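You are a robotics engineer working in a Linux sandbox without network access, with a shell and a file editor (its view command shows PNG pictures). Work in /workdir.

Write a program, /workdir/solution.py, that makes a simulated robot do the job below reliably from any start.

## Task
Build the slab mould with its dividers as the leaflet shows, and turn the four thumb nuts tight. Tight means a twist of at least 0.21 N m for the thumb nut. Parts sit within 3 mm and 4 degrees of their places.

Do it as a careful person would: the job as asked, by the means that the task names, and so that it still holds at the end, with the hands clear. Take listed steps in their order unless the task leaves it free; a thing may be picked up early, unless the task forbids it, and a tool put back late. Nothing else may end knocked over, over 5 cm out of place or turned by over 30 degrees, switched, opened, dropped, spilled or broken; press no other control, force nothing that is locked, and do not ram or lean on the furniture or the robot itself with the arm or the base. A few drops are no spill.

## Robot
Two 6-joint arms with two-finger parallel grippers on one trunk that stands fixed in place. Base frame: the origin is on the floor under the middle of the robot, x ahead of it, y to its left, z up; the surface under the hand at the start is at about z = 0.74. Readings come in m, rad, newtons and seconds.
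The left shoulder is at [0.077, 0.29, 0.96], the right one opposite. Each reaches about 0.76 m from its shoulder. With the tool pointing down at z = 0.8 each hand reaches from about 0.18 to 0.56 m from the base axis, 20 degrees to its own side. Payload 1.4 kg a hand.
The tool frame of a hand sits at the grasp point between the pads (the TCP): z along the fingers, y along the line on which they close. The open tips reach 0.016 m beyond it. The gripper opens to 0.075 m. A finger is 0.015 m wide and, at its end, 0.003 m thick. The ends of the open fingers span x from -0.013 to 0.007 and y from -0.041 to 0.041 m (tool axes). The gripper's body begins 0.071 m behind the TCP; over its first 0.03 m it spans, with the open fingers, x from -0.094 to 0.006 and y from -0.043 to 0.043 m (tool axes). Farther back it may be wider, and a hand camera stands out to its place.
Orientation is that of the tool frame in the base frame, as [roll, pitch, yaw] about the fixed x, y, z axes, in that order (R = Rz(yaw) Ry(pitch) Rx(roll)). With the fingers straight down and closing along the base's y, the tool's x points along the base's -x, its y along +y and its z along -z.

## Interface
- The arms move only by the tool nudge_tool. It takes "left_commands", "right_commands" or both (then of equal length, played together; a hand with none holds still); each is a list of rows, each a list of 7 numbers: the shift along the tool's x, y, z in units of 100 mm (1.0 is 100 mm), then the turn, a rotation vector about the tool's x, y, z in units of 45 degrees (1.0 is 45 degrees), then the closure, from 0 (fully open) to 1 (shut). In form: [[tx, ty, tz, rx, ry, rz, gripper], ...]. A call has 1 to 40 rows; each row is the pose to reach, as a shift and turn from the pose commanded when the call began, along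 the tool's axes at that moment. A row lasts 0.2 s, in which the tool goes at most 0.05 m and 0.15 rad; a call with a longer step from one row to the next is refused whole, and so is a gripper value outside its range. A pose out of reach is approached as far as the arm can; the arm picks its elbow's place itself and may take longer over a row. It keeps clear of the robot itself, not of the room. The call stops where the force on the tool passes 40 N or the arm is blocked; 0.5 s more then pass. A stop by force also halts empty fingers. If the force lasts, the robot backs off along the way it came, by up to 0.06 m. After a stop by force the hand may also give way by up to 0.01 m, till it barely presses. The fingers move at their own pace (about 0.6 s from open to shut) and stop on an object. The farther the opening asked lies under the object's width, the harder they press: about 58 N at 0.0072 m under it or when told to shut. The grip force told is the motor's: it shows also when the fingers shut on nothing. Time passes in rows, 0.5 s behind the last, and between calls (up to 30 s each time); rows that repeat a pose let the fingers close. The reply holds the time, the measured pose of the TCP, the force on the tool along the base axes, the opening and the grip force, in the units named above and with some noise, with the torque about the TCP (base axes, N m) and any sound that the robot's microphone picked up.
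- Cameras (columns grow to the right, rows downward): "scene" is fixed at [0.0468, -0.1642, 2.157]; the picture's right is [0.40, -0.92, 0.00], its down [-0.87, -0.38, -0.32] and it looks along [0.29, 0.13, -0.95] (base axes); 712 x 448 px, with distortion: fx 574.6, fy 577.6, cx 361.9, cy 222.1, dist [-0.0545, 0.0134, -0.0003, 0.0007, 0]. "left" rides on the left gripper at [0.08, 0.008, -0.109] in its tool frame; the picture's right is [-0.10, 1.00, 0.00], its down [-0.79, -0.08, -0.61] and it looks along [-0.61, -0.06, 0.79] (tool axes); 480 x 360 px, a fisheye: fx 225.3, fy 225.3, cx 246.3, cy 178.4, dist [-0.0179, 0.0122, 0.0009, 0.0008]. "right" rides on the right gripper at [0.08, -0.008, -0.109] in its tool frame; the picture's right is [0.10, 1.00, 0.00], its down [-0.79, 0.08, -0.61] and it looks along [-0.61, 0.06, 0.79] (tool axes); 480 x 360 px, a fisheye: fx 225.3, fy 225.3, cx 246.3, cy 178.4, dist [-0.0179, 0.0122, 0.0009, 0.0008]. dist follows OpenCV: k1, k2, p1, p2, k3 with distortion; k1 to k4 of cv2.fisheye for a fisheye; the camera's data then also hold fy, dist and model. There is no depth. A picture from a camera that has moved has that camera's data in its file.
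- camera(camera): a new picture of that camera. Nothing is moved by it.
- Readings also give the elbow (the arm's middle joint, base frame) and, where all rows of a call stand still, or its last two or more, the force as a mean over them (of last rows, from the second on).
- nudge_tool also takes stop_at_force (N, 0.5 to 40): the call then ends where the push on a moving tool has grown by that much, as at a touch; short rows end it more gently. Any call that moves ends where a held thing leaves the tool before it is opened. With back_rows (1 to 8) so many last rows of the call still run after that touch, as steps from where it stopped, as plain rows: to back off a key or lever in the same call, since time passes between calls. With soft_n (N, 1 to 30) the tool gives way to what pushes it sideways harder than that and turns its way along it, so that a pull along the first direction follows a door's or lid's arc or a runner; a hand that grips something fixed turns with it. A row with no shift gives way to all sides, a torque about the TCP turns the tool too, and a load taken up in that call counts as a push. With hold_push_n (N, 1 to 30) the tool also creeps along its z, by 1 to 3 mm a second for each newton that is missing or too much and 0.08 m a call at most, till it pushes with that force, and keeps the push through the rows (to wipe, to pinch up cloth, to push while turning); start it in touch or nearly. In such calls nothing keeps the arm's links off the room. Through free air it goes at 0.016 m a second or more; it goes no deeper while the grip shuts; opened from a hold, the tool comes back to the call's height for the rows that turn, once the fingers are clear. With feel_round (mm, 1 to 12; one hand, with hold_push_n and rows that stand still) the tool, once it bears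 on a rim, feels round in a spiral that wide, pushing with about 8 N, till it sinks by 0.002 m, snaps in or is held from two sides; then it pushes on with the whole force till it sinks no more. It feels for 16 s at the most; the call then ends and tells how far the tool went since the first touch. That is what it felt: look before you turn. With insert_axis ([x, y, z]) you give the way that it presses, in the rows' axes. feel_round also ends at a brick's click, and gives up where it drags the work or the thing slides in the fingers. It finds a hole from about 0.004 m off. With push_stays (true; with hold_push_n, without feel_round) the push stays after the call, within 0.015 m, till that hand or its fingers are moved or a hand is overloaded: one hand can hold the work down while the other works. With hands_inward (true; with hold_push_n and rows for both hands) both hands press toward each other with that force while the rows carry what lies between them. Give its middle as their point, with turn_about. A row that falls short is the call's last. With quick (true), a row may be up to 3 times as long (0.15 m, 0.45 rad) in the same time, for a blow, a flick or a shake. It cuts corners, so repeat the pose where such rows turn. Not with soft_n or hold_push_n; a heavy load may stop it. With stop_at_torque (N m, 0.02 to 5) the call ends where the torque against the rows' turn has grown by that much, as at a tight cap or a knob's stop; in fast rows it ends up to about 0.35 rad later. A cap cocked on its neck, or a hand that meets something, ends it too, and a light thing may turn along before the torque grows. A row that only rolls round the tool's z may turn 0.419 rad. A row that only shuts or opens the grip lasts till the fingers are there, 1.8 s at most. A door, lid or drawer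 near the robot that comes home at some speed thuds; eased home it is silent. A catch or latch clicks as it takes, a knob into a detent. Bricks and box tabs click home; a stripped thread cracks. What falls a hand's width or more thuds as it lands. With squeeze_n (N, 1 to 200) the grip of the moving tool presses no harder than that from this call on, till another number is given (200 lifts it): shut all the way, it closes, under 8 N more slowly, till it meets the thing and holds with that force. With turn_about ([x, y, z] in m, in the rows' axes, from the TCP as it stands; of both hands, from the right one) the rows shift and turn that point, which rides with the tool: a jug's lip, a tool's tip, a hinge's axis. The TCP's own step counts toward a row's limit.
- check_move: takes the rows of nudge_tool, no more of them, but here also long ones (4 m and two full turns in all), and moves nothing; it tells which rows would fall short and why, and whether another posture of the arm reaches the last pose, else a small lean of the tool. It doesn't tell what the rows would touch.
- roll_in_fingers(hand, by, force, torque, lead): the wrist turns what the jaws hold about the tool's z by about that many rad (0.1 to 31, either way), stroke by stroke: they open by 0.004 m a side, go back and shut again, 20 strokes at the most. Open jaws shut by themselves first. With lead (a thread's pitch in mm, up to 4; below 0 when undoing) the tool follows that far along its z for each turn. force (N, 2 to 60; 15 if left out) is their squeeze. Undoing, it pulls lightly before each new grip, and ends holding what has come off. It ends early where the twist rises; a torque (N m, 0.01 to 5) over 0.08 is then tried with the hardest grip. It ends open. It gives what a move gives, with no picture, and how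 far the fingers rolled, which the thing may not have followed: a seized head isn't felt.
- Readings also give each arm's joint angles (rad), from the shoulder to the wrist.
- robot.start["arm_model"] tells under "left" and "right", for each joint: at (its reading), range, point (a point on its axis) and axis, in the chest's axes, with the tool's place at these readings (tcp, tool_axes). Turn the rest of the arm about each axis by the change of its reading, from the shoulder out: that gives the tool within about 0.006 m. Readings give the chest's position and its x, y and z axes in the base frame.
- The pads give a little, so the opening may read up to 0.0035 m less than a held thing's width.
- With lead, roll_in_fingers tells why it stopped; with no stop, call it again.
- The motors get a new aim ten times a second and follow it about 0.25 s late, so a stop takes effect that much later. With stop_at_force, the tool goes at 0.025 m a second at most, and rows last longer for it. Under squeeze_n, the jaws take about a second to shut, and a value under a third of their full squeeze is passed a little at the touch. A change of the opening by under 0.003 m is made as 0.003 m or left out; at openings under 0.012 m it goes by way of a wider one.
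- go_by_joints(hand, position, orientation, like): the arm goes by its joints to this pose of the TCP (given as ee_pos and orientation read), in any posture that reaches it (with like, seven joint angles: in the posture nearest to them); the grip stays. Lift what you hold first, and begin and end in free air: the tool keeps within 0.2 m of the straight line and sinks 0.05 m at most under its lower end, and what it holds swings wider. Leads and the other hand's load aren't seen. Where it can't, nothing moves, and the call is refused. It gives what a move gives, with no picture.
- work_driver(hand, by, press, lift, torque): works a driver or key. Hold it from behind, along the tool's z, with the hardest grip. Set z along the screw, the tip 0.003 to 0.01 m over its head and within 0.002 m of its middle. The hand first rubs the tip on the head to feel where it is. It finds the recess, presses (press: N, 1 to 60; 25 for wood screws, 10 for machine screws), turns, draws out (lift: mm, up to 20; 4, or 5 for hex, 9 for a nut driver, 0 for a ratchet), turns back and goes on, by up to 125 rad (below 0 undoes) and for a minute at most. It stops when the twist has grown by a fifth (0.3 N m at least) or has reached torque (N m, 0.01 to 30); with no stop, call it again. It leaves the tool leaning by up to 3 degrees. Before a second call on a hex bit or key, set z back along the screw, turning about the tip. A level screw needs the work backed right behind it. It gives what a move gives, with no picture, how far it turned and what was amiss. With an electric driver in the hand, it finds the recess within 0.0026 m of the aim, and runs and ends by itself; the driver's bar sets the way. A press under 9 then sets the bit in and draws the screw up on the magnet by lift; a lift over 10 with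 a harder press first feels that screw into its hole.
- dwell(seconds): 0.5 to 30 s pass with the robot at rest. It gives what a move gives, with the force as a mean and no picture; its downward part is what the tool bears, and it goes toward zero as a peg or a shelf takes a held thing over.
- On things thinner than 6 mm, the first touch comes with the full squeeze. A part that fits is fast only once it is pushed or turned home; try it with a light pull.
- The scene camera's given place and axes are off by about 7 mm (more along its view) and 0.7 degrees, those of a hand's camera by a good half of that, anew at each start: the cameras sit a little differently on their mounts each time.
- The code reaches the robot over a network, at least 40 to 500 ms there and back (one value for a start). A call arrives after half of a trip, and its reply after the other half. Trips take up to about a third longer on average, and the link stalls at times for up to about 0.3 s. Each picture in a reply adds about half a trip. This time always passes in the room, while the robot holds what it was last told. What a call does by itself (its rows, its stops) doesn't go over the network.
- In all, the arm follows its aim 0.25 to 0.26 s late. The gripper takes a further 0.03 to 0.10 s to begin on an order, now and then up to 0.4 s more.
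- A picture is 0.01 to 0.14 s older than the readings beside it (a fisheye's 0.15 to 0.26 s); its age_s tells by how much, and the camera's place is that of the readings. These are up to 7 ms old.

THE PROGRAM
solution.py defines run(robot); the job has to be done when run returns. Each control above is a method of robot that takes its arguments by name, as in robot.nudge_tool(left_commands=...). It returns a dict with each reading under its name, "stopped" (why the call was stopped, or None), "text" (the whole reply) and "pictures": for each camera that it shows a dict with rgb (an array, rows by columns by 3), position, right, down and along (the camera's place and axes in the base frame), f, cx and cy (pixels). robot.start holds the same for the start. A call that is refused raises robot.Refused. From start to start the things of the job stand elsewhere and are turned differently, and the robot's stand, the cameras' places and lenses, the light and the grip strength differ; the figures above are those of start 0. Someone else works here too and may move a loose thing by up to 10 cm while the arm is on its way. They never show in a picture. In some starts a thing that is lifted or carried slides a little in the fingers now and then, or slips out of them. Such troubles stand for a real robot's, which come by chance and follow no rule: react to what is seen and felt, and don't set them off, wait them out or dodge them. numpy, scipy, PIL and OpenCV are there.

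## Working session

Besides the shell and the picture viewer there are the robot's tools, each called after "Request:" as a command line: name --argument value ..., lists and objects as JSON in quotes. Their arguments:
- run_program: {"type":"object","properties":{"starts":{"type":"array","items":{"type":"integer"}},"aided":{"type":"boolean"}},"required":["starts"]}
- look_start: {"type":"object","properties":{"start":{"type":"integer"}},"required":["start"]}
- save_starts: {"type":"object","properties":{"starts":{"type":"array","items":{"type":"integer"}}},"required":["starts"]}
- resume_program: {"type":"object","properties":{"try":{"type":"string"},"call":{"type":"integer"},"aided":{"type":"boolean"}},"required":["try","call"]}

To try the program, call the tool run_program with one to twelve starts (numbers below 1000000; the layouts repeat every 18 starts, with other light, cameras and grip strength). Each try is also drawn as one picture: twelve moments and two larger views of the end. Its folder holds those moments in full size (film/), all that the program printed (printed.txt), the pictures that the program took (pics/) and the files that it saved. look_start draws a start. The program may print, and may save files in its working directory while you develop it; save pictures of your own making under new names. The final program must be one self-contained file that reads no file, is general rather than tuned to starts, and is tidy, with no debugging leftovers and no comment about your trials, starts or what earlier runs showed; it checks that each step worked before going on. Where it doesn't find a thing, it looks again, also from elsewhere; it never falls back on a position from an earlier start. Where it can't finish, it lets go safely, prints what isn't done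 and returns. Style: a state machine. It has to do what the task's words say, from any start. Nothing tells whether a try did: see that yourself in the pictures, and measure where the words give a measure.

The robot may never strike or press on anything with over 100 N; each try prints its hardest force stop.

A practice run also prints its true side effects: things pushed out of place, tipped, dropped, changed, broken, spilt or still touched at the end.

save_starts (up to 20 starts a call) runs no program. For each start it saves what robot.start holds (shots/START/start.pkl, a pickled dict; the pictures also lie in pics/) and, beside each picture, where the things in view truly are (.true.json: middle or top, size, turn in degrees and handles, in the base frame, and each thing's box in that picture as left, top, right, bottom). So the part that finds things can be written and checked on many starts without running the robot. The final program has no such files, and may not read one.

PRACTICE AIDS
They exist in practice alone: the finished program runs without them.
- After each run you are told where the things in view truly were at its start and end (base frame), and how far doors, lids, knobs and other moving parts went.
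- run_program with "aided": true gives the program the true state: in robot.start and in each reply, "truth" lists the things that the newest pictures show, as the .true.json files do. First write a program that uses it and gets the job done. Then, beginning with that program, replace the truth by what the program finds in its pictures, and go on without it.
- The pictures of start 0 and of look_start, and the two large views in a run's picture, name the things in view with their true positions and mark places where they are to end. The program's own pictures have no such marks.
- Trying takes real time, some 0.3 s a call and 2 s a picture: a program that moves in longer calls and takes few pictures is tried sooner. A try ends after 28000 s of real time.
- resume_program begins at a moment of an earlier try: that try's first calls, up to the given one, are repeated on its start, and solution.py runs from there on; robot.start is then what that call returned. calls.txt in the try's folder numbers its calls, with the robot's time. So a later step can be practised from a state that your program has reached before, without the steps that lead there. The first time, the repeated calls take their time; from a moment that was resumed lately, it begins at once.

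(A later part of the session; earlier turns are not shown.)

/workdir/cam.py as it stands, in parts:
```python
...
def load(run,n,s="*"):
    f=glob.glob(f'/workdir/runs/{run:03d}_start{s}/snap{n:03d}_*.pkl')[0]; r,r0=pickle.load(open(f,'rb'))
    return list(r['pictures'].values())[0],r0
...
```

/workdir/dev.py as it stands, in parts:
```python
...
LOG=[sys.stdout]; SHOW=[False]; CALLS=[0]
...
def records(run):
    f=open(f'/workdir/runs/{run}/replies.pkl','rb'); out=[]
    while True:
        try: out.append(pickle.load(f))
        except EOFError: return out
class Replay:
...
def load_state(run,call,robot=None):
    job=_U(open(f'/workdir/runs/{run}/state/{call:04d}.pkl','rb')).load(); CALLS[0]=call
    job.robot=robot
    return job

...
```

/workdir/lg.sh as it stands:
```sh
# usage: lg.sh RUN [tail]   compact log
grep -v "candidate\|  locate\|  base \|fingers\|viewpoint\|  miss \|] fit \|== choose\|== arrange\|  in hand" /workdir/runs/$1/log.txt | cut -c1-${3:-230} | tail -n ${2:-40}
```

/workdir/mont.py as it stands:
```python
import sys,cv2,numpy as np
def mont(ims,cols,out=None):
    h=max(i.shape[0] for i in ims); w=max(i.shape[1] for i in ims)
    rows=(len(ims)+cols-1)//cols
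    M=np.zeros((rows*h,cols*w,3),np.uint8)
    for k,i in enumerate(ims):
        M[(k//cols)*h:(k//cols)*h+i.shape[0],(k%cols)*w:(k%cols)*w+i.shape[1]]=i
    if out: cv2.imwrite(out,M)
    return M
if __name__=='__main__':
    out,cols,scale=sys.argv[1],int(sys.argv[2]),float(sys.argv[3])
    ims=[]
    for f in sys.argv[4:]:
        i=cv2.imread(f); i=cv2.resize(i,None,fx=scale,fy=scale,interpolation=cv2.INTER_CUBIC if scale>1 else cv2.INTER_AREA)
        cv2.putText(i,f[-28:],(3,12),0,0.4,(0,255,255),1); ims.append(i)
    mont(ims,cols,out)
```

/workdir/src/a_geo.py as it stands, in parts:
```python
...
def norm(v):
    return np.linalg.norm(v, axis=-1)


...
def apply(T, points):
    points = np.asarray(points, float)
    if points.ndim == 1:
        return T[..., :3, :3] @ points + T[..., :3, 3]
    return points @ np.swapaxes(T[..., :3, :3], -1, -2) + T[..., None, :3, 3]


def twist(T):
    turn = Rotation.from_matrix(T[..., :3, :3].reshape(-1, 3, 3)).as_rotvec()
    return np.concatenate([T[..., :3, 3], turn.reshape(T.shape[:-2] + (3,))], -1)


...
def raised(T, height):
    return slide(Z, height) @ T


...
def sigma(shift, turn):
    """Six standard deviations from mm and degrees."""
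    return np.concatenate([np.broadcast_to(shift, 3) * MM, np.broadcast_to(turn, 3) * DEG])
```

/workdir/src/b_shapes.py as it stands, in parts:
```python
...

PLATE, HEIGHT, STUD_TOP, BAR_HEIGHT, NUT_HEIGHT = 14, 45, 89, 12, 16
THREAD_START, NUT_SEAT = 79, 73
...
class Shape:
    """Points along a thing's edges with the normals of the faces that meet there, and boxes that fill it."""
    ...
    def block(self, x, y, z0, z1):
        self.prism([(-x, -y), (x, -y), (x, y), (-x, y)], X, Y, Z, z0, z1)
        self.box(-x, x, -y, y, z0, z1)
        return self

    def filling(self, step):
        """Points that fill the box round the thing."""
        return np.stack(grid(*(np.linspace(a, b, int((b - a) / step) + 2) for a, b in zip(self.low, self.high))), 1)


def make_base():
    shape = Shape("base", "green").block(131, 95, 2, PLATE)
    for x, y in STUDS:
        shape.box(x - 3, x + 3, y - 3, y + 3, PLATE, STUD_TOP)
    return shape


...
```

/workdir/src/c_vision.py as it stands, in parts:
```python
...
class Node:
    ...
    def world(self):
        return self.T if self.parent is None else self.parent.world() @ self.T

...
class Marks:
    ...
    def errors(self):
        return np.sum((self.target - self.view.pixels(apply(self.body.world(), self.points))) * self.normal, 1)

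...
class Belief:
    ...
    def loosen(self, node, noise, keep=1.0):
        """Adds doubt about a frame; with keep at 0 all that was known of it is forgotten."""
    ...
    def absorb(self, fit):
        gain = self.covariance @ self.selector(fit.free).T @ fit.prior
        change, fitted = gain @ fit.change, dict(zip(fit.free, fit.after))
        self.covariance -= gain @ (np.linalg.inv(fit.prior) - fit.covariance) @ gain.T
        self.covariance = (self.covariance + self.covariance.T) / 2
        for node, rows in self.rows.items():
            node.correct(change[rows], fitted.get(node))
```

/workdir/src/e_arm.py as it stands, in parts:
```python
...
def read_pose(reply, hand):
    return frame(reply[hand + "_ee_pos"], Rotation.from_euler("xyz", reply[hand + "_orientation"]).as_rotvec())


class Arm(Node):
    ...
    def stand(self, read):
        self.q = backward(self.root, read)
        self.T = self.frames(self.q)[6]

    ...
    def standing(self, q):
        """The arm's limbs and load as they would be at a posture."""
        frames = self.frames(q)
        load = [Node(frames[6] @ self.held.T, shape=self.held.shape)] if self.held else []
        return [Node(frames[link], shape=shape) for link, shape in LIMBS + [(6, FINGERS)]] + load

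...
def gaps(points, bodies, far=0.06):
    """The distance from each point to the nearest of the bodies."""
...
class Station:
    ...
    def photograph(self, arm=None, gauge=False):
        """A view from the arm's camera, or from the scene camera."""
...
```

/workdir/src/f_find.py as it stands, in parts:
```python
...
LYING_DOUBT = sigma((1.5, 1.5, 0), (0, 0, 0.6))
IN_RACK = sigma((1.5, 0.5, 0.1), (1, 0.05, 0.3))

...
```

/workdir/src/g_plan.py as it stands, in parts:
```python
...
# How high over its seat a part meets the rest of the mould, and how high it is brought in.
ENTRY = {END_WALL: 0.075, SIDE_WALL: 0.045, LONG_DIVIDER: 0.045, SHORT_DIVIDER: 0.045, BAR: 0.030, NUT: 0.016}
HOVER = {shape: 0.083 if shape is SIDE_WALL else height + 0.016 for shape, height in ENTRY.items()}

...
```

```bash
cd /workdir && bash lg.sh 014_start0 400 200 | tail -n +231 | awk 'NR%2==1' | head -60; ls shots/0 shots/0/pics; python3 - <<'E'
import json,glob
f=glob.glob('/workdir/shots/0/pics/*scene.true.json')[0]
d=json.load(open(f))
print(type(d))
for t in (d if isinstance(d,list) else d.get('things',d)):
    print(json.dumps(t)[:300])
E
```

```text
[717]   tighten 14.7 0.12 [ -1.   7. -17.  11.   5.  34.] -147.8
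[719]   tighten 17.4 0.12 [ -1.   6. -14.  10.   4.  38.] -150.4
[721]   tighten 18.8 0.14 [ -2.   6. -15.  11.   4.  36.] -151.9
[723]   tighten 20.2 0.14 [ -3.   3. -10.   6.   4.  40.] -152.9
[725]   tighten 21.6 0.17 [ -3.   5. -14.   8.   5.  38.] -154.5
[727]   tighten 23.0 0.15 [ -4.   3. -10.   6.   7.  39.] -155.8
[729]   tighten 24.4 0.21 [-3.  3. -9.  6.  7. 40.] -157.1
[731]   tighten 25.8 0.2 [ -3.   6. -16.  12.   8.  40.] -158.6
[733]   tighten 27.2 0.14 [ -2.   9. -20.  14.   6.  39.] -160.0
[735]   tighten 28.6 0.25 [-3.  3. -9.  7.  4. 44.] -161.1
[737]   tighten 30.0 0.21 [ -2.   8. -18.  13.   4.  46.] -162.5
[742] stroke 6.06 stopped in row 2 (right hand): the torque grew by the amount asked; the commanded pose is now the measured one -0.08 [0. 0. 0. 0. 0. 0.]
[748]   tighten 2.7 0.26 [-2.  2. -8.  8.  2. 51.] -134.8
[750]   tighten 4.1 0.27 [ -4.   3. -10.  10.   3.  54.] -136.0
[752]   tighten 5.5 0.26 [-2. -8. 10. -4.  1. 56.] -137.4
[754]   tighten 6.9 0.3 [-2.  0. -5.  7.  0. 55.] -138.8
[756]   tighten 8.3 0.32 [-3.  2. -9.  9.  2. 57.] -140.1
[758]   tighten 9.7 0.31 [ -3.   3. -10.  10.   3.  56.] -141.5
[762] == pick t 1249.0
[769] gripped [26.6]
[777] entered -0.5 [ 0.8 -1.1 -0.5 -0.2 -0.4 -0.1] [ 0.7 -2.6  1.1] [-0.2, 1.1, 0.6]
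[783] checked thumb nut True [ 0.1  0.3  5.5 -0.1  0.2 -0. ]
[786] == screw t 1282.7
[794] stroke 0.6 stopped in row 15 (left hand): the torque grew by the amount asked; the commanded pose is now the measured one -0.05 [0. 0. 0. 0. 0. 0.]
[800]   tighten 4.0 -0.01 [-2. -3.  6. -9.  0. 12.] 176.6
[802]   tighten 8.0 0.07 [-1. -1.  2. -4. -2. 16.] 172.8
[804]   tighten 12.0 -0.01 [-3. -1.  2. -5.  0. 10.] 168.6
[806]   tighten 16.0 0.08 [ -2.  -6.  13. -15.   0.   7.] 164.4
[808]   tighten 20.0 0.05 [-1.  5. -8.  4. -3. 12.] 160.6
[810]   tighten 24.0 0.04 [-1. -3.  6. -8. -5. 15.] 156.7
[812]   tighten 28.0 0.06 [-2. -2.  4. -6. -4. 10.] 152.5
[818] stroke 1.22 None 0.04 [ 0. -1.  0.  1. -5. 12.]
[826] stroke 2.47 None 0.01 [ 1. -0. -0.  1. -2.  9.]
[834] stroke 3.72 None 0.09 [ 1. -3.  3. -2. -3. 12.]
[842] stroke 4.97 None 0.04 [ 2.  0. -1.  3. -2. 17.]
[850] stroke 6.22 None 0.0 [-0.  1. -4.  7. -2. 11.]
[854] stroke 6.38 stopped in row 5 (left hand): the torque grew by the amount asked; the commanded pose is now the measured one -0.08 [0. 0. 0. 0. 0. 0.]
[860]   tighten 4.0 0.11 [-0.  2. -6. -0. -4. 29.] 177.5
[862]   tighten 6.7 0.14 [ -0.   9. -18.  10.  -3.  32.] 175.0
[864]   tighten 9.4 0.12 [ -1.   6. -15.   7.  -4.  33.] 172.4
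[866]   tighten 10.8 0.12 [-1. -1. -1. -4. -1. 34.] 171.1
[868]   tighten 12.2 0.1 [-2.  0. -3. -2.  1. 30.] 169.5
[870]   tighten 14.9 0.17 [-3. -0. -2. -3.  1. 35.] 167.1
[872]   tighten 16.3 0.17 [-2.  2. -6. -0.  1. 36.] 165.7
[874]   tighten 17.7 0.16 [-2.  1. -6.  0.  0. 37.] 164.4
[876]   tighten 19.1 0.2 [ -3.   9. -19.  12.   1.  40.] 163.2
[878]   tighten 20.5 0.25 [ -3.  10. -21.  13.   2.  42.] 162.0
[880]   tighten 21.9 0.3 [ -4.  11. -23.  15.   4.  42.] 160.6
[882]   tighten 23.3 0.2 [-3.  2. -6.  1.  2. 40.] 159.0
[884]   tighten 24.7 0.28 [ -3.   7. -15.   9.  -1.  43.] 157.8
[886]   tighten 26.1 0.24 [ -3.   9. -19.  13.   1.  44.] 156.5
[888]   tighten 27.5 0.21 [ -2.   5. -13.   8.  -3.  48.] 155.2
[890]   tighten 28.9 0.28 [ -2.  10. -21.  15.  -3.  49.] 153.9
[894] == find t 1487.2
shots/0:
pics
start.pkl

shots/0/pics:
000_left.json
000_left.png
000_left.true.json
000_right.json
000_right.png
000_right.true.json
000_scene.json
000_scene.png
000_scene.true.json
<class 'dict'>
{"name": "slab mould base", "centre": [0.457, -0.002, 0.784], "size": [0.262, 0.19, 0.089], "yaw": -90.0, "tilt": 0, "foot_top_z": [0.74, 0.829], "box": [315, 187, 413, 294]}
{"name": "grooved end wall", "centre": [0.522, 0.196, 0.762], "size": [0.176, 0.023, 0.045], "yaw": 170.0, "tilt": 0, "foot_top_z": [0.74, 0.785], "box": [330, 158, 340, 174]}
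{"name": "side wall", "centre": [0.437, -0.3, 0.768], "size": [0.205, 0.008, 0.045], "yaw": -69.0, "tilt": 0, "foot_top_z": [0.746, 0.791], "box": [459, 287, 527, 297]}
{"name": "long divider", "centre": [0.52, -0.267, 0.768], "size": [0.205, 0.004, 0.045], "yaw": -69.0, "tilt": 0, "foot_top_z": [0.746, 0.791], "box": [460, 253, 525, 262]}
{"name": "clamp bar", "centre": [0.591, -0.007, 0.746], "size": [0.248, 0.018, 0.012], "yaw": -89.0, "tilt": 0, "foot_top_z": [0.74, 0.752], "box": [353, 176, 443, 211]}
{"name": "grooved end wall", "centre": [0.57, 0.3, 0.762], "size": [0.176, 0.023, 0.045], "yaw": -179.0, "tilt": 0, "foot_top_z": [0.74, 0.785], "box": [283, 126, 309, 165]}
{"name": "side wall", "centre": [0.479, -0.284, 0.768], "size": [0.205, 0.008, 0.045], "yaw": -69.0, "tilt": 0, "foot_top_z": [0.746, 0.791], "box": [460, 269, 526, 281]}
{"name": "long divider", "centre": [0.562, -0.251, 0.768], "size": [0.205, 0.004, 0.045], "yaw": -69.0, "tilt": 0, "foot_top_z": [0.746, 0.791], "box": [458, 236, 524, 245]}
{"name": "clamp bar", "centre": [0.628, 0.0, 0.746], "size": [0.248, 0.018, 0.012], "yaw": -90.0, "tilt": 0, "foot_top_z": [0.74, 0.752], "box": [357, 164, 445, 206]}
{"name": "short divider", "centre": [0.353, 0.296, 0.768], "size": [0.139, 0.004, 0.045], "yaw": -7.0, "tilt": 0, "foot_top_z": [0.746, 0.791], "box": [236, 217, 264, 253]}
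{"name": "short divider", "centre": [0.348, 0.256, 0.768], "size": [0.139, 0.004, 0.045], "yaw": -7.0, "tilt": 0, "foot_top_z": [0.746, 0.791], "box": [249, 232, 270, 261]}
{"name": "short divider", "centre": [0.344, 0.216, 0.768], "size": [0.139, 0.004, 0.045], "yaw": -7.0, "tilt": 0, "foot_top_z": [0.746, 0.791], "box": [269, 236, 286, 260]}
{"name": "short divider", "centre": [0.339, 0.177, 0.768], "size": [0.139, 0.004, 0.045], "yaw": -7.0, "tilt": 0, "foot_top_z": [0.746, 0.791], "box": [276, 239, 303, 276]}
{"name": "thumb nut", "centre": [0.279, -0.025, 0.748], "size": [0.028, 0.028, 0.016], "yaw": -43.0, "tilt": 0, "foot_top_z": [0.74, 0.756], "box": [349, 300, 362, 313]}
{"name": "thumb nut", "centre": [0.304, -0.233, 0.748], "size": [0.028, 0.028, 0.016], "yaw": -83.0, "tilt": 0, "foot_top_z": [0.74, 0.756]}
{"name": "thumb nut", "centre": [0.248, -0.136, 0.748], "size": [0.028, 0.028, 0.016], "yaw": -173.0, "tilt": 0, "foot_top_z": [0.74, 0.756], "box": [385, 330, 397, 343]}
```

View /workdir/runs/014_start0/film.png

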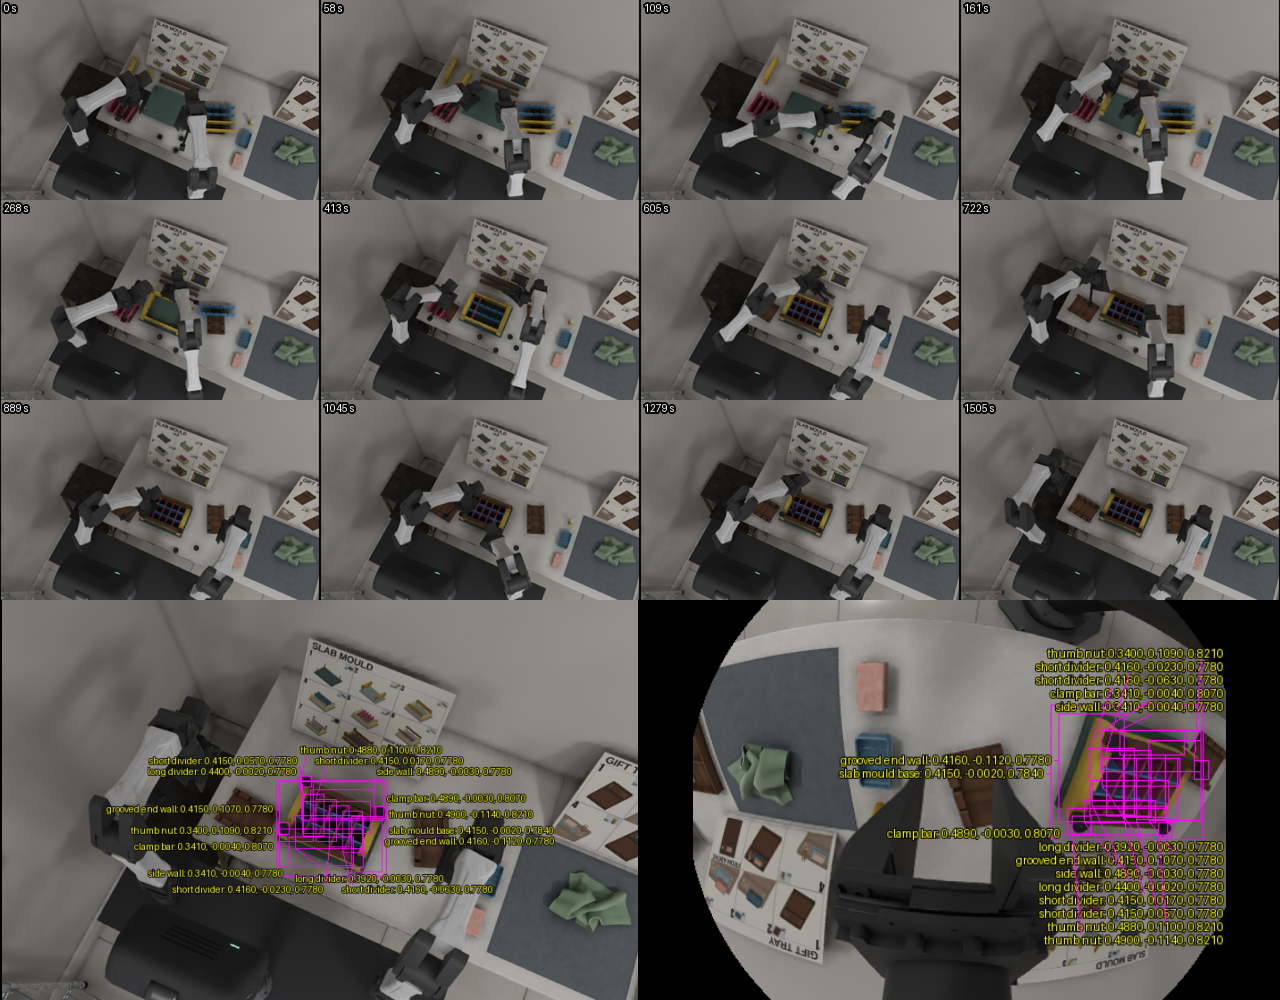

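```bash
cd /workdir && tail -n 25 runs/014_start5/log.txt | cut -c1-250; grep -n "goal\|dragged" runs/014_start5/log.txt | cut -c1-200; ls runs/014_start5/fits | tail -5; echo; tail -n 14 runs/014_start12/log.txt | cut -c1-600; grep -h "in hand" runs/014_start{0,5,12}/log.txt | awk '{print}' | python3 -c "
import sys,re
import numpy as np
v=np.array([[float(x) for x in re.findall(r'-?\d+\.\d*',l.split('hand')[1])] for l in sys.stdin])
print(len(v), np.abs(v).max(0), v.std(0))
"
```

```text
[168] entered 3.8 [-0.3 -1.2  3.8 -0.  -0.   0. ] [ 2.4 -2.   2.1] [0.0, 0.2, -1.4]
[170] fit 6.4 side :0.33/116 side :0.77/117 long :0.67/58 short:0.43/14 short:0.71/28 end w:0.87/210
[170] fit 6.3 side :0.77/117 long :0.69/58 short:0.43/14 short:0.71/28 end w:0.87/210
[172] lowered 2.0 [0.8 1.1 0.5 0.1 0.  0.2] [-0.9 -2.1 -0. ] [-0.5, -0.2, 4.1]
[175] == check t 220.1
[177] fit 2.2 side :0.34/109 side :0.72/103 long :0.64/58 short:0.33/4 short:0.54/26
[177] fit 2.2 side :0.72/103 long :0.64/58 short:0.33/4 short:0.54/26
[177] checked end wall True [-0.2 -0.5  1.7 -0.3 -0.2 -0. ]
[177] == choose t 220.1
[177] == find t 220.1
[178] viewpoint right 2.38 [0.01 0.7  1.17 0.77 0.27 1.19]
[180] fit 1.5 thumb:0.50/12
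[180]   candidate side wall [ 0.573 -0.188] -104 0.76
[180]   candidate side wall [ 0.579 -0.164] -104 0.65
[180]   candidate side wall [ 0.567 -0.212] -104 0.64
[180]   candidate side wall [ 0.585 -0.14 ] -104 0.57
[180]   candidate side wall [ 0.561 -0.236] -104 0.55
[180]   candidate side wall [ 0.553 -0.26 ] -104 0.51
[180]   locate rack 0.8 [1396, 0]
[180] == choose t 223.5
[180] == pick t 223.5
[180] grasp side wall [ 0.508 -0.168] right cost 0.5 along 2 tilt 15 lean 0 to [0.366 0.076 0.754] True
[183] fit 1.9 side :0.26/129 thumb:0.79/34
[183] fit 1.8 thumb:0.79/34
[183] TROUBLE pick the side wall is not where it was
106:[13] goal base [0.542 0.105] 96 [0.437 0.075] 90
121:[28] goal base [0.543 0.107] 96 [0.437 0.075] 90
135:[43] goal base [0.543 0.106] 96 [0.437 0.075] 90
152:[58] goal base [0.543 0.106] 96 [0.437 0.075] 90
163:[72] dragged [array([-14. ,  -3.4,  -0.2]), array([-11.5,  -3.1,  -1.8])] [[4.0, 1.0, 4.3], [3.3, 1.1, 0.9]]
164:[73] dragged [array([-14.3,  -2.9,   0.3]), array([-12.5,  -5.6,  -2.2])] [[2.2, 1.9, 2.2], [2.3, 0.9, -0.2]]
180:[81] goal rack [ 0.572 -0.183] -92 [ 0.572 -0.193] -108
186:[89] dragged [array([ 0.8,  1.7, -1.5])] [[1.1, 0.3, 3.5]]
187:[90] dragged [array([ 0.6,  2.1, -1.4])] [[1.1, 0.4, 3.7]]
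0177_0.jpg
0177_1.jpg
0180_0.jpg
0183_0.jpg
0183_1.jpg

[420] fit 1.7 side :0.60/70 long :0.76/190 short:0.52/89 short:0.66/135 clamp:0.76/223
[422] lowered 1.9 [ 0.2 -1.3  0.4 -0.1 -0.1 -0.4] [-1.4 -1.1  0.2] [-1.1, -2.2, 6.5]
[425] == check t 623.1
[427] fit 2.9 base:0.50/148 side :0.25/8 long :0.79/192 short:0.55/86 short:0.67/135 clamp:0.47/309
[427] checked clamp bar True [-0.5  0.   1.4  0.1  0.1 -0.4]
[427] == choose t 623.1
[427] == fetch t 623.1
[429] fit 1.2 base:0.16/37 end w:0.50/6 thumb:0.50/7
[429] fit 1.2 end w:0.42/6 thumb:0.42/7
[431] fit 2.3 base:0.42/31
[432]     miss [ 4.3 -1.5  4.1] [4.4 1.6 4.3] [  6.   9. -16.  23.   3.  -0.]
[433]     miss [ 4.1 -0.4  3.9] [4.3 0.5 4.2] [ 5.  5. -3. 28. 13.  7.]
[436] nudge_tool t: 639.7 | left_ee_pos: [0.4585, -0.0195, 0.9337] | left_orientation: [3.037, 0.616, 1.283] | left_wrist_force: [-0.1, 0.2, 0.1] | left_ft_torque: [0.0, 0.0, 0.03] | left_gripper_width: 0.0 | left_gripper_force: 43.3 | left_joint angles: [0.574, 0.75, 0.0, 1.016, 1.065, 1.0 ... arm; short by 0.014 m and 0.0 rad) | right joints allow a turn about the tool's z of: [2.967, 0.0] | chest position: [0.0002, -0.0002, 0.96] | chest axes: [[1.0, 0.0, 0.0], [0.0, 1.0, 0.0], [0.0, 0.0, 1.0]]
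[436] TROUBLE fetch a move was cut short: out of reach
68 [3.8 0.2 9.4 0.5 1.9 0.3] [0.9132199  0.06047319 1.37910131 0.11749991 0.29371664 0.07537392]
```

View /workdir/runs/014_start5/fits/0183_0.jpg

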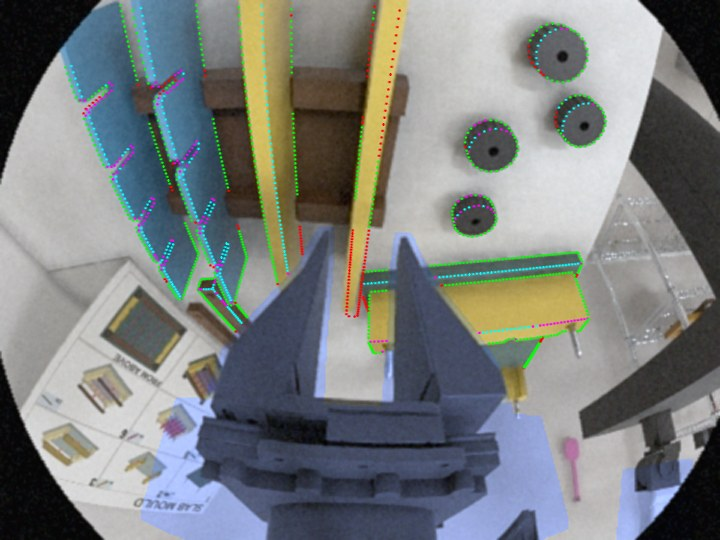

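```bash
cd /workdir && python3 - <<'E'
from dev import *
rec=records('014_start12')
for i in (428,430,432,433,434,435,436):
    n,kw,r=rec[i]
    print(i,n,len(kw.get('right_commands',[])), r.get('right_ee_pos'), r.get('right_orientation'), r.get('right_joint angles'), r.get('right_wrist_force'))
print(rec[436][2]['text'][-700:])
print(np.round(rec[436][1]['right_commands'],2))
E
grep -n "in hand" runs/014_start{0,5,12}/log.txt | awk -F'hand' '{split($2,a," "); print}' | python3 -c "
import sys,re
for l in sys.stdin:
    v=[float(x) for x in re.findall(r'-?\d+\.\d*',l.split('hand')[1])]
    if max(map(abs,v))>2: print(l.strip())
"; sed -n 180,200p runs/014_start5/log.txt | cut -c1-200
```

```text
428 nudge_tool 16 [0.6896, -0.1918, 0.7804] [-2.588, -0.131, -1.34] [0.272, 1.236, 0.0, 0.852, 0.503, 1.703, -1.602] [-1.1, -1.0, 0.7]
430 nudge_tool 2 [0.6885, -0.1914, 0.7666] [-2.597, -0.153, -1.335] [0.279, 1.265, 0.0, 0.846, 0.483, 1.724, -1.613] [-2.4, -0.3, 0.3]
432 nudge_tool 2 [0.6918, -0.1896, 0.7537] [-2.585, -0.157, -1.339] [0.283, 1.306, 0.0, 0.829, 0.452, 1.73, -1.611] [-1.6, -0.5, 2.1]
433 nudge_tool 1 [0.6916, -0.1885, 0.7536] [-2.58, -0.155, -1.34] [0.284, 1.304, 0.0, 0.836, 0.442, 1.731, -1.609] [1.5, -0.4, 3.5]
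434 nudge_tool 1 [0.6922, -0.1881, 0.7529] [-2.573, -0.152, -1.346] [0.284, 1.302, 0.0, 0.845, 0.428, 1.731, -1.604] [2.1, -0.5, 3.9]
435 nudge_tool 17 [0.5812, -0.1635, 0.7563] [-2.585, -0.188, -1.897] [0.464, 1.173, 0.0, 1.066, 0.6, 2.08, -0.913] [0.6, -0.5, 5.6]
436 nudge_tool 4 [0.5708, -0.1635, 0.7613] [-2.636, -0.199, -1.887] [0.466, 1.152, 0.0, 1.07, 0.667, 2.054, -0.902] [1.8, 0.0, -0.6]
s: [0.574, 0.75, 0.0, 1.016, 1.065, 1.023, -1.164]
left_elbow: [0.2279, 0.1909, 1.153]
right_ee_pos: [0.5708, -0.1635, 0.7613]
right_orientation: [-2.636, -0.199, -1.887]
right_wrist_force: [1.8, 0.0, -0.6]
right_ft_torque: [0.02, 0.0, 0.03]
right_gripper_width: 0.0
right_gripper_force: 45.1
right_joint angles: [0.466, 1.152, 0.0, 1.07, 0.667, 2.054, -0.902]
right_elbow: [0.293, -0.182, 1.0669]
right hand out of reach, approached as far as the arm can: row 2 (row 2: the arm would meet the other arm; short by 0.014 m and 0.0 rad)
right joints allow a turn about the tool's z of: [2.967, 0.0]
chest position: [0.0002, -0.0002, 0.96]
chest axes: [[1.0, 0.0, 0.0], [0.0, 1.0, 0.0], [0.0, 0.0, 1.0]]
[[ 0.02 -0.05 -0.09 -0.    0.   -0.    1.  ]
 [ 0.06 -0.14 -0.26 -0.    0.   -0.    1.  ]
 [ 0.08 -0.19 -0.34 -0.    0.   -0.    1.  ]
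 [ 0.08 -0.19 -0.34 -0.    0.   -0.    1.  ]]
runs/014_start5/log.txt:252:[139]   in hand [-0.5  0.2 -9.4 -0.1 -1.9 -0.1]
runs/014_start12/log.txt:204:[116]   in hand [-0.5  0.1 -2.8 -0.2  0.2 -0.2]
runs/014_start12/log.txt:217:[133]   in hand [ 0.1  0.1  3.  -0.1  0.3 -0.1]
runs/014_start12/log.txt:268:[192]   in hand [-2.2 -0.   0.5 -0.5 -0.5 -0.3]
runs/014_start12/log.txt:482:[411]   in hand [ 3.8  0.  -1.9 -0.   0.1 -0. ]
[81] goal rack [ 0.572 -0.183] -92 [ 0.572 -0.193] -108
[83] fit 2.6 base:0.61/106 clamp:0.77/96 thumb:0.75/28
[85] fit 1.7 clamp:0.74/85
[86]     miss [ 2.4 -1.9  0.7] [2.4 2.  0.8] [  1.  11. -10.  -2.   7.   4.]
[87]     miss [ 0.7 -0.5 -1. ] [0.8 0.6 1. ] [  3.   3.   1. -10.   6.  10.]
[88] gripped [7.3]
[89] dragged [array([ 0.8,  1.7, -1.5])] [[1.1, 0.3, 3.5]]
[90] dragged [array([ 0.6,  2.1, -1.4])] [[1.1, 0.4, 3.7]]
[94] fit 2.7 side :0.23/136 long :0.78/147
[94] fit 2.6 long :0.79/147
[94] == choose t 119.6
[94] == find t 119.6
[95] viewpoint right 2.76 [ 0.1   0.62  1.29  0.7   0.21 -0.86]
[97] fit 0.6 thumb:0.79/19
[97]   candidate side wall [ 0.572 -0.188] -104 0.7
[97]   candidate side wall [ 0.566 -0.212] -104 0.62
[97]   candidate side wall [ 0.578 -0.164] -104 0.59
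[97]   candidate side wall [ 0.56  -0.236] -104 0.56
[97]   candidate side wall [ 0.55 -0.26] -108 0.52
[97]   candidate side wall [ 0.586 -0.138] -104 0.5
[97]   locate rack 0.67 [658, 0]
```

```bash
cd /workdir && sed -n 238,270p runs/014_start5/log.txt | cut -c1-200; python3 - <<'E'
from dev import *
rec=records('014_start5')
for i in range(134,146):
    n,kw,r=rec[i]
    if n!='camera': print(i,n,len(kw.get('left_commands',[])),len(kw.get('right_commands',[])), r.get('left_ee_pos'), r.get('left_orientation'), r.get('left_gripper_width'), r.get('left_wrist_force'))
print(rec[140][2].keys())
E
```

```text
[129]   candidate short divider [0.453 0.393] 16 0.57
[129]   candidate short divider [0.473 0.315] 12 0.54
[129]   candidate short divider [0.429 0.387] 16 0.48
[129]   locate rack 0.89 [652, 656]
[129] == choose t 158.6
[129] == pick t 158.6
[129] grasp end wall [0.716 0.345] left cost 7.8 along -9 tilt 20 lean 40 to [0.601 0.243 0.74 ] False
[131] fit 2.0 short:0.49/35 short:0.42/11 short:0.50/14
[133] fit 0.6 short:0.47/34 short:0.42/11 short:0.64/14
[134]     miss [0.7 2.7 0.1] [0.8 2.8 0.2] [-1.  3.  1. -3.  3. -7.]
[135]     miss [ 0.8  0.6 -0.2] [0.9 0.6 0.2] [-2. -2.  9. -6.  1. -8.]
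[136] gripped [22.6]
[137] == put_down t 170.0
[139] fit 5.0 base:0.75/61 end w:0.75/99
[139]   in hand [-0.5  0.2 -9.4 -0.1 -1.9 -0.1]
[144] fit 3.0 base:0.20/51 clamp:0.73/96
[144] fit 3.0 clamp:0.73/96
[144] == choose t 179.1
[144] == find t 179.1
[145] viewpoint left 2.03 [-0.09  0.74  1.22  0.87 -0.62 -1.91]
[147] fit 1.3 side :0.22/37 long :0.48/29 short:0.33/4 short:0.50/6 end w:0.00/20
[147] fit 1.3 long :0.48/29 short:0.33/4 short:0.50/6
[147]   candidate base [0.439 0.075] 92 0.86
[147]   candidate base [0.463 0.075] 92 0.63
[147]   candidate base [0.415 0.075] 92 0.62
[147]   candidate base [0.487 0.077] 92 0.51
[147]   candidate base [0.391 0.077] 88 0.5
[147]   candidate base [0.437 0.051] -92 0.41
[147]   locate base 0.8 [619, 199]
[147] == choose t 183.5
[147] == find t 183.5
[148] viewpoint right 2.28 [0.05 0.59 1.26 1.08 0.23 1.91]
[150] fit 1.9 
134 nudge_tool 4 0 [0.719, 0.3473, 0.7793] [-2.396, 0.19, -1.274] 0.0605 [-1.9, 0.2, 0.2]
135 nudge_tool 1 0 [0.7191, 0.3451, 0.779] [-2.391, 0.19, -1.276] 0.0605 [-1.6, -0.2, 4.5]
136 nudge_tool 1 0 [0.7247, 0.3459, 0.7873] [-2.36, 0.182, -1.269] 0.0226 [-2.5, -0.7, 2.8]
137 nudge_tool 4 0 [0.7155, 0.344, 0.8131] [-2.414, 0.195, -1.281] 0.0226 [0.3, -0.3, -1.8]
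138 nudge_tool 16 0 [0.5949, 0.243, 0.807] [-3.092, 0.342, -3.044] 0.0226 [1.4, -0.4, -1.1]
140 nudge_tool 5 0 [0.6041, 0.2415, 0.7877] [-3.087, 0.34, -3.047] 0.0226 [-4.3, 0.4, 4.0]
141 nudge_tool 1 0 [0.607, 0.2428, 0.7885] [-3.088, 0.344, -3.046] 0.0226 [-2.0, -1.1, -0.8]
142 nudge_tool 1 0 [0.606, 0.2426, 0.7869] [-3.092, 0.34, -3.047] 0.0355 [1.7, 0.3, 0.1]
143 nudge_tool 4 0 [0.605, 0.2434, 0.8258] [-3.091, 0.344, -3.046] 0.0355 [1.8, 0.6, -0.9]
dict_keys(['stopped', 'text', 't', 'left_ee_pos', 'left_orientation', 'left_wrist_force', 'left_ft_torque', 'left_gripper_width', 'left_gripper_force', 'left_joint angles', 'left_elbow', 'right_ee_pos', 'right_orientation', 'right_wrist_force', 'right_ft_torque', 'right_gripper_width', 'right_gripper_force', 'right_joint angles', 'right_elbow', "left joints allow a turn about the tool's z of", 'chest position', 'chest axes', 'truth', 'pictures'])
```

```bash
cd /workdir && ls runs/014_start0/pics | sed -n 1,400p | awk 'NR%24==1' | tr '\n' ' '; python3 - <<'E'
from dev import *
rec=records('014_start0')
ims=[]
for i in (16,73,74,454):
    n,kw,r=rec[i]
    if n!='camera':
        print(i,n); continue
    p=list(r['pictures'].values())[0]['rgb']
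    ims.append(cv2.resize(p[...,::-1],None,fx=1.6,fy=1.6,interpolation=cv2.INTER_CUBIC))
cv2.imwrite('v/a.png',mont(ims,2))
E
```

```text
000_left.json 026_right.json 073_left.json 122_left.json 159_right.json 199_right.json 239_left.json 273_left.json 313_left.json 349_left.json 384_left.json 423_right.json 458_right.json 495_right.json 619_left.json 719_right.json 954_scene.json 16 nudge_tool
454 nudge_tool
```

View /workdir/v/a.png

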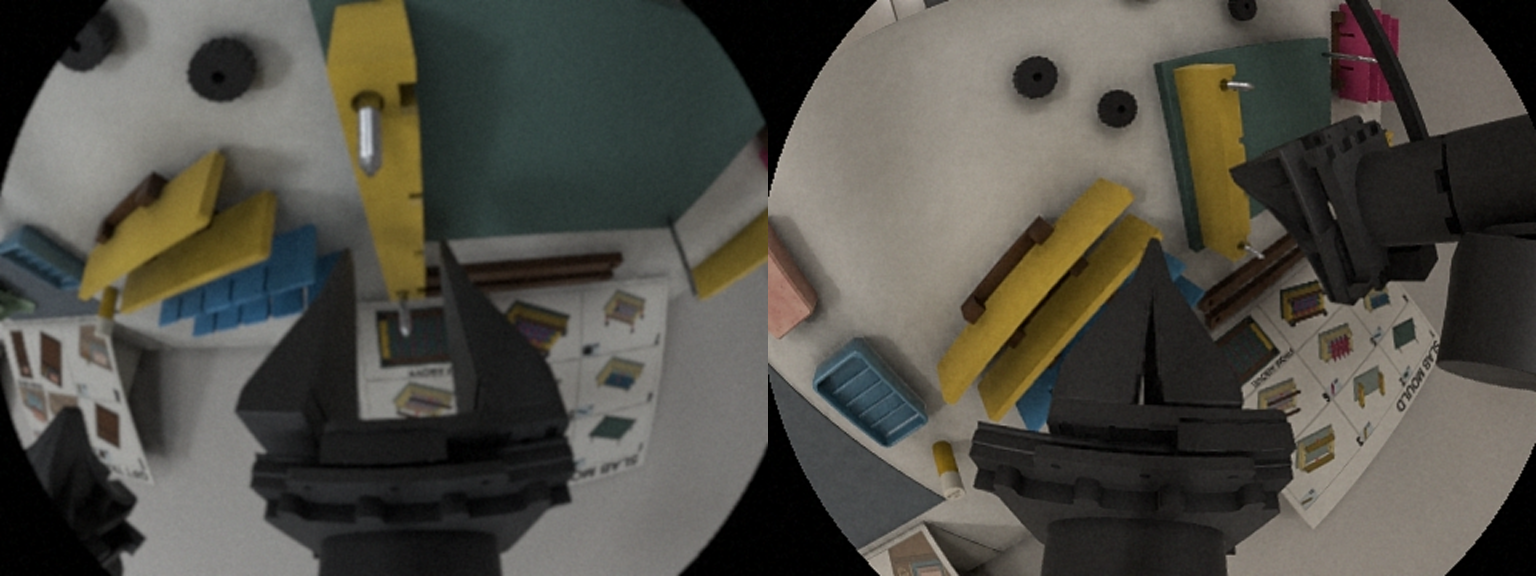

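```bash
cd /workdir && export OMP_NUM_THREADS=1 OPENBLAS_NUM_THREADS=1 && cat > t16.py <<'E'
from dev import *
LOG[0]=open('/dev/null','w')
import dev
def test(run,call,lo,hi,a=131,b=95):
    sh=Shape("base","green").block(a,b,lo,hi)
    BASE.points,BASE.tangent,BASE.face_a,BASE.face_b=sh.points,sh.tangent,sh.face_a,sh.face_b
    BASE.boxes[0]=sh.boxes[0]
    rp=Replay(run,call); job=load_state(run,call,rp)
    part=job.grasp.thing; part.T=raised(job.seat,0.002); job.belief.loosen(part,IN_SEAT,keep=0)
    views=[job.photograph(a) for a in job.arms]
    pairs=[(v,t) for v in views for t in job.things if t.shape not in RACK_LOADS and norm(t.world()[:3,3]-v.camera.world()[:3,3])<0.4]
    fit=job.belief.fit(pairs,job.things); job.belief.absorb(fit)
    e=np.concatenate([m.errors()[m.quality>0.15] for m in fit.marks if m.body is job.base])
    return fit.details[job.base], round(float(np.mean(np.minimum(e**2,1))),3), (twist(inv(job.seat)@part.T)[2]/MM).round(1)
for lo,hi in ((2,14),(0,16),(2,16),(0,14),(0,15),(1,15)):
    print(lo,hi,[test('014_start0',c,lo,hi) for c in (72,116,146,176)])
E
python3 t16.py 2>&1 | sed 's/np.float64//g'
```

```text
2 14 [(112, 0.08, (2.0)), (260, 0.091, (2.5)), (143, 0.107, (1.6)), (106, 0.058, (1.8))]
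0 16 [(115, 0.251, (2.2)), (255, 0.19, (2.5)), (132, 0.417, (1.6)), (104, 0.138, (1.6))]
2 16 [(115, 0.251, (2.2)), (255, 0.19, (2.5)), (132, 0.417, (1.6)), (106, 0.138, (1.7))]
0 14 [(112, 0.08, (2.0)), (260, 0.091, (2.5)), (143, 0.107, (1.6)), (106, 0.055, (1.7))]
0 15 [(113, 0.041, (2.1)), (259, 0.09, (2.5)), (140, 0.099, (1.7)), (105, 0.108, (1.7))]
1 15 [(113, 0.041, (2.1)), (259, 0.09, (2.5)), (140, 0.099, (1.7)), (106, 0.102, (1.7))]
```

```bash
cd /workdir && export OMP_NUM_THREADS=1 OPENBLAS_NUM_THREADS=1 && cat > t17.py <<'E'
from dev import *
LOG[0]=open('/dev/null','w')
def limbgaps(job):
    a,b=job.arms; best=(1,'','')
    for la in a.standing(a.q):
        pts=apply(la.T,la.shape.filling(0.01))
        for lb in b.standing(b.q):
            g=gaps(pts,[lb],far=0.2).min()
            if g<best[0]: best=(round(float(g),3),la.shape.name,lb.shape.name)
    return best
for run in ('014_start12','014_start0','014_start5'):
    rec=records(run); job=Job(Replay(run)); out=[]
    for i,(n,kw,r) in enumerate(rec):
        if n=='nudge_tool':
            for a in job.arms: a.stand(read_pose(r,a.hand))
            if norm(job.arms[0].T[:3,3]-job.arms[1].T[:3,3])<0.35:
                out.append((limbgaps(job),i,'out of reach' in r['text']))
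    out.sort(); seen=set()
    for o in out[:60]:
        if o[0][1:] not in seen or o[2]: print(run,o)
        seen.add(o[0][1:])
E
python3 t17.py
```

```text
014_start12 ((-0.037, 'fingers', 'forearm'), 435, False)
014_start12 ((-0.034, 'fingers', 'forearm'), 436, True)
014_start12 ((0.022, 'fingers', 'wrist link'), 160, False)
014_start12 ((0.027, 'fingers', 'gripper'), 190, False)
014_start12 ((0.043, 'gripper', 'fingers'), 351, False)
014_start12 ((0.05, 'wrist link', 'gripper'), 100, False)
014_start12 ((0.053, 'fingers', 'fingers'), 337, False)
014_start0 ((0.021, 'fingers', 'wrist link'), 196, False)
014_start0 ((0.021, 'wrist link', 'gripper'), 242, False)
014_start0 ((0.028, 'gripper', 'gripper'), 238, False)
014_start0 ((0.038, 'fingers', 'fingers'), 274, False)
014_start0 ((0.043, 'fingers', 'gripper'), 218, False)
014_start0 ((0.045, 'fingers', 'wrist'), 235, False)
014_start0 ((0.048, 'gripper', 'fingers'), 109, False)
014_start0 ((0.049, 'camera', 'fingers'), 113, False)
014_start5 ((0.043, 'camera', 'fingers'), 124, False)
014_start5 ((0.05, 'camera', 'gripper'), 115, False)
014_start5 ((0.05, 'gripper', 'fingers'), 172, False)
014_start5 ((0.053, 'gripper', 'camera'), 158, False)
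014_start5 ((0.06, 'fingers', 'fingers'), 162, False)
014_start5 ((0.085, 'wrist link', 'wrist link'), 1, False)
014_start5 ((0.093, 'wrist link', 'gripper'), 68, False)
014_start5 ((0.095, 'gripper', 'gripper'), 70, False)
014_start5 ((0.112, 'fingers', 'gripper'), 14, False)
014_start5 ((0.121, 'upper arm', 'camera'), 140, False)
014_start5 ((0.129, 'fingers', 'wrist link'), 18, False)
```

```bash
cd /workdir && cp -r src src_v1 && python3 - <<'E'
import re
def sub(f,a,b,n=1):
    s=open(f).read(); assert s.count(a)>=1,(f,a); 
    if n==1: assert s.count(a)==1,(f,a,s.count(a))
    open(f,'w').write(s.replace(a,b))
sub('src/b_shapes.py','= 14, 45, 89, 12, 16','= 16, 45, 89, 12, 16')
sub('src/b_shapes.py','shape = Shape("base", "green").block(131, 95, 2, PLATE)','shape = Shape("base", "green", [(-128, 128, -92, 92, 0, PLATE)]).block(131, 95, 2, 14.4)')
sub('src/g_plan.py','END_WALL: 0.075','END_WALL: 0.073')
sub('src/g_plan.py','BAR: 0.030','BAR: 0.028')
sub('src/g_plan.py','0.083 if','0.082 if')
sub('src/f_find.py','IN_RACK = sigma((1.5, 0.5, 0.1), (1, 0.05, 0.3))','IN_RACK = sigma((1.5, 0.7, 0.1), (1.5, 0.05, 0.6))')
E
grep -h "stopped\|out of reach" runs/01*/log.txt | grep -o "stopped[^|]*" | sed 's/[0-9.]\+/N/g' | sort | uniq -c; python3 - <<'E'
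from dev import *
import collections,re
c=collections.Counter()
for run in ('014_start0','014_start12','014_start5','013_start11'):
    for n,kw,r in records(run):
        if r.get('stopped'): c[re.sub(r'[\d.]+','N',r['stopped'])]+=1
        for l in r['text'].split('\n'):
            if not re.match(r'(t|left_|right_|chest |left joints|right joints)',l): c['T '+re.sub(r'[\d.]+','N',l)[:150]]+=1
for k,v in c.items(): print(v,k)
E
```

```text
      1 stopped in row N (left hand): the force on the tool changed by as much as was asked; the commanded pose now lies on the row's line, as far along as the tool got
      4 stopped in row N (left hand): the held thing left the tool; the commanded pose is now the measured one
      3 stopped in row N (left hand): the torque grew by the amount asked; the commanded pose is now the measured one
      3 stopped in row N (left hand): the torque grew by the amount asked; the commanded pose is now the measured one -N [N N N N N N]
      4 stopped in row N (right hand): the force on the tool changed by as much as was asked; the commanded pose now lies on the row's line, as far along as the tool got
      1 stopped in row N (right hand): the held thing left the tool; the commanded pose is now the measured one
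      3 stopped in row N (right hand): the torque grew by the amount asked; the commanded pose is now the measured one
      3 stopped in row N (right hand): the torque grew by the amount asked; the commanded pose is now the measured one -N [N N N N N N]
      2 stopped: the grip shut on nothing
      4 stopped: the jaws are shut, and hold nothing
4 stopped in row N (right hand): the force on the tool changed by as much as was asked; the commanded pose now lies on the row's line, as far along as the tool got
4 T stopped in row N (right hand): the force on the tool changed by as much as was asked; the commanded pose now lies on the row's line, as far along as t
3 stopped in row N (right hand): the torque grew by the amount asked; the commanded pose is now the measured one
3 T stopped in row N (right hand): the torque grew by the amount asked; the commanded pose is now the measured one
3 stopped in row N (left hand): the torque grew by the amount asked; the commanded pose is now the measured one
3 T stopped in row N (left hand): the torque grew by the amount asked; the commanded pose is now the measured one
1 stopped in row N (left hand): the force on the tool changed by as much as was asked; the commanded pose now lies on the row's line, as far along as the tool got
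1 T stopped in row N (left hand): the force on the tool changed by as much as was asked; the commanded pose now lies on the row's line, as far along as th
1 T right hand out of reach, approached as far as the arm can: row N (row N: the arm would meet the other arm; short by N m and N rad)
1 stopped in row N (right hand): the held thing left the tool; the commanded pose is now the measured one
1 T stopped in row N (right hand): the held thing left the tool; the commanded pose is now the measured one
2 stopped in row N (left hand): the held thing left the tool; the commanded pose is now the measured one
2 T stopped in row N (left hand): the held thing left the tool; the commanded pose is now the measured one
```

```bash
cd /workdir && grep -n "held thing left" runs/01*/log.txt | cut -c1-60; python3 - <<'E'
from dev import *
for run in ('014_start0','014_start12','014_start5','013_start11'):
    rec=records(run)
    for i,(n,kw,r) in enumerate(rec):
        if r.get('stopped') and 'held' in r['stopped']:
            h='left' if 'left hand' in r['stopped'] else 'right'
            print(run,i,r['stopped'][:60],{k:(len(v) if isinstance(v,list) else v) for k,v in kw.items()},r[h+'_gripper_width'],rec[i-1][2].get(h+'_gripper_width'),kw.get(h+'_commands',[[0]])[-1][-1])
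            for l in r['text'].split('\n'):
                if 'sound' in l or 'heard' in l: print(l)
E
grep -B4 -A3 "held thing left" runs/014_start0/log.txt | cut -c1-160
```

```text
runs/013_start11/log.txt:68:[152] nudge_tool t: 291.0 | left
runs/013_start11/log.txt:69:[152] a move was cut short: stop
runs/013_start11/log.txt:74:[158] nudge_tool t: 302.9 | left
runs/013_start11/log.txt:75:[158] a move was cut short: stop
runs/014_start5/log.txt:117:[24] nudge_tool t: 41.4 | left_e
014_start5 24 stopped in row 4 (right hand): the held thing left the tool; {'right_commands': 6, 'stop_at_force': 8} 0.0 None 1.0
013_start11 112 stopped in row 5 (left hand): the held thing left the tool;  {'left_commands': 5, 'quick': True, 'stop_at_torque': 0.3} 0.0146 0.0272 1.0
013_start11 118 stopped in row 7 (left hand): the held thing left the tool;  {'left_commands': 9, 'quick': True, 'stop_at_torque': 0.3} 0.0112 0.0272 1.0
```

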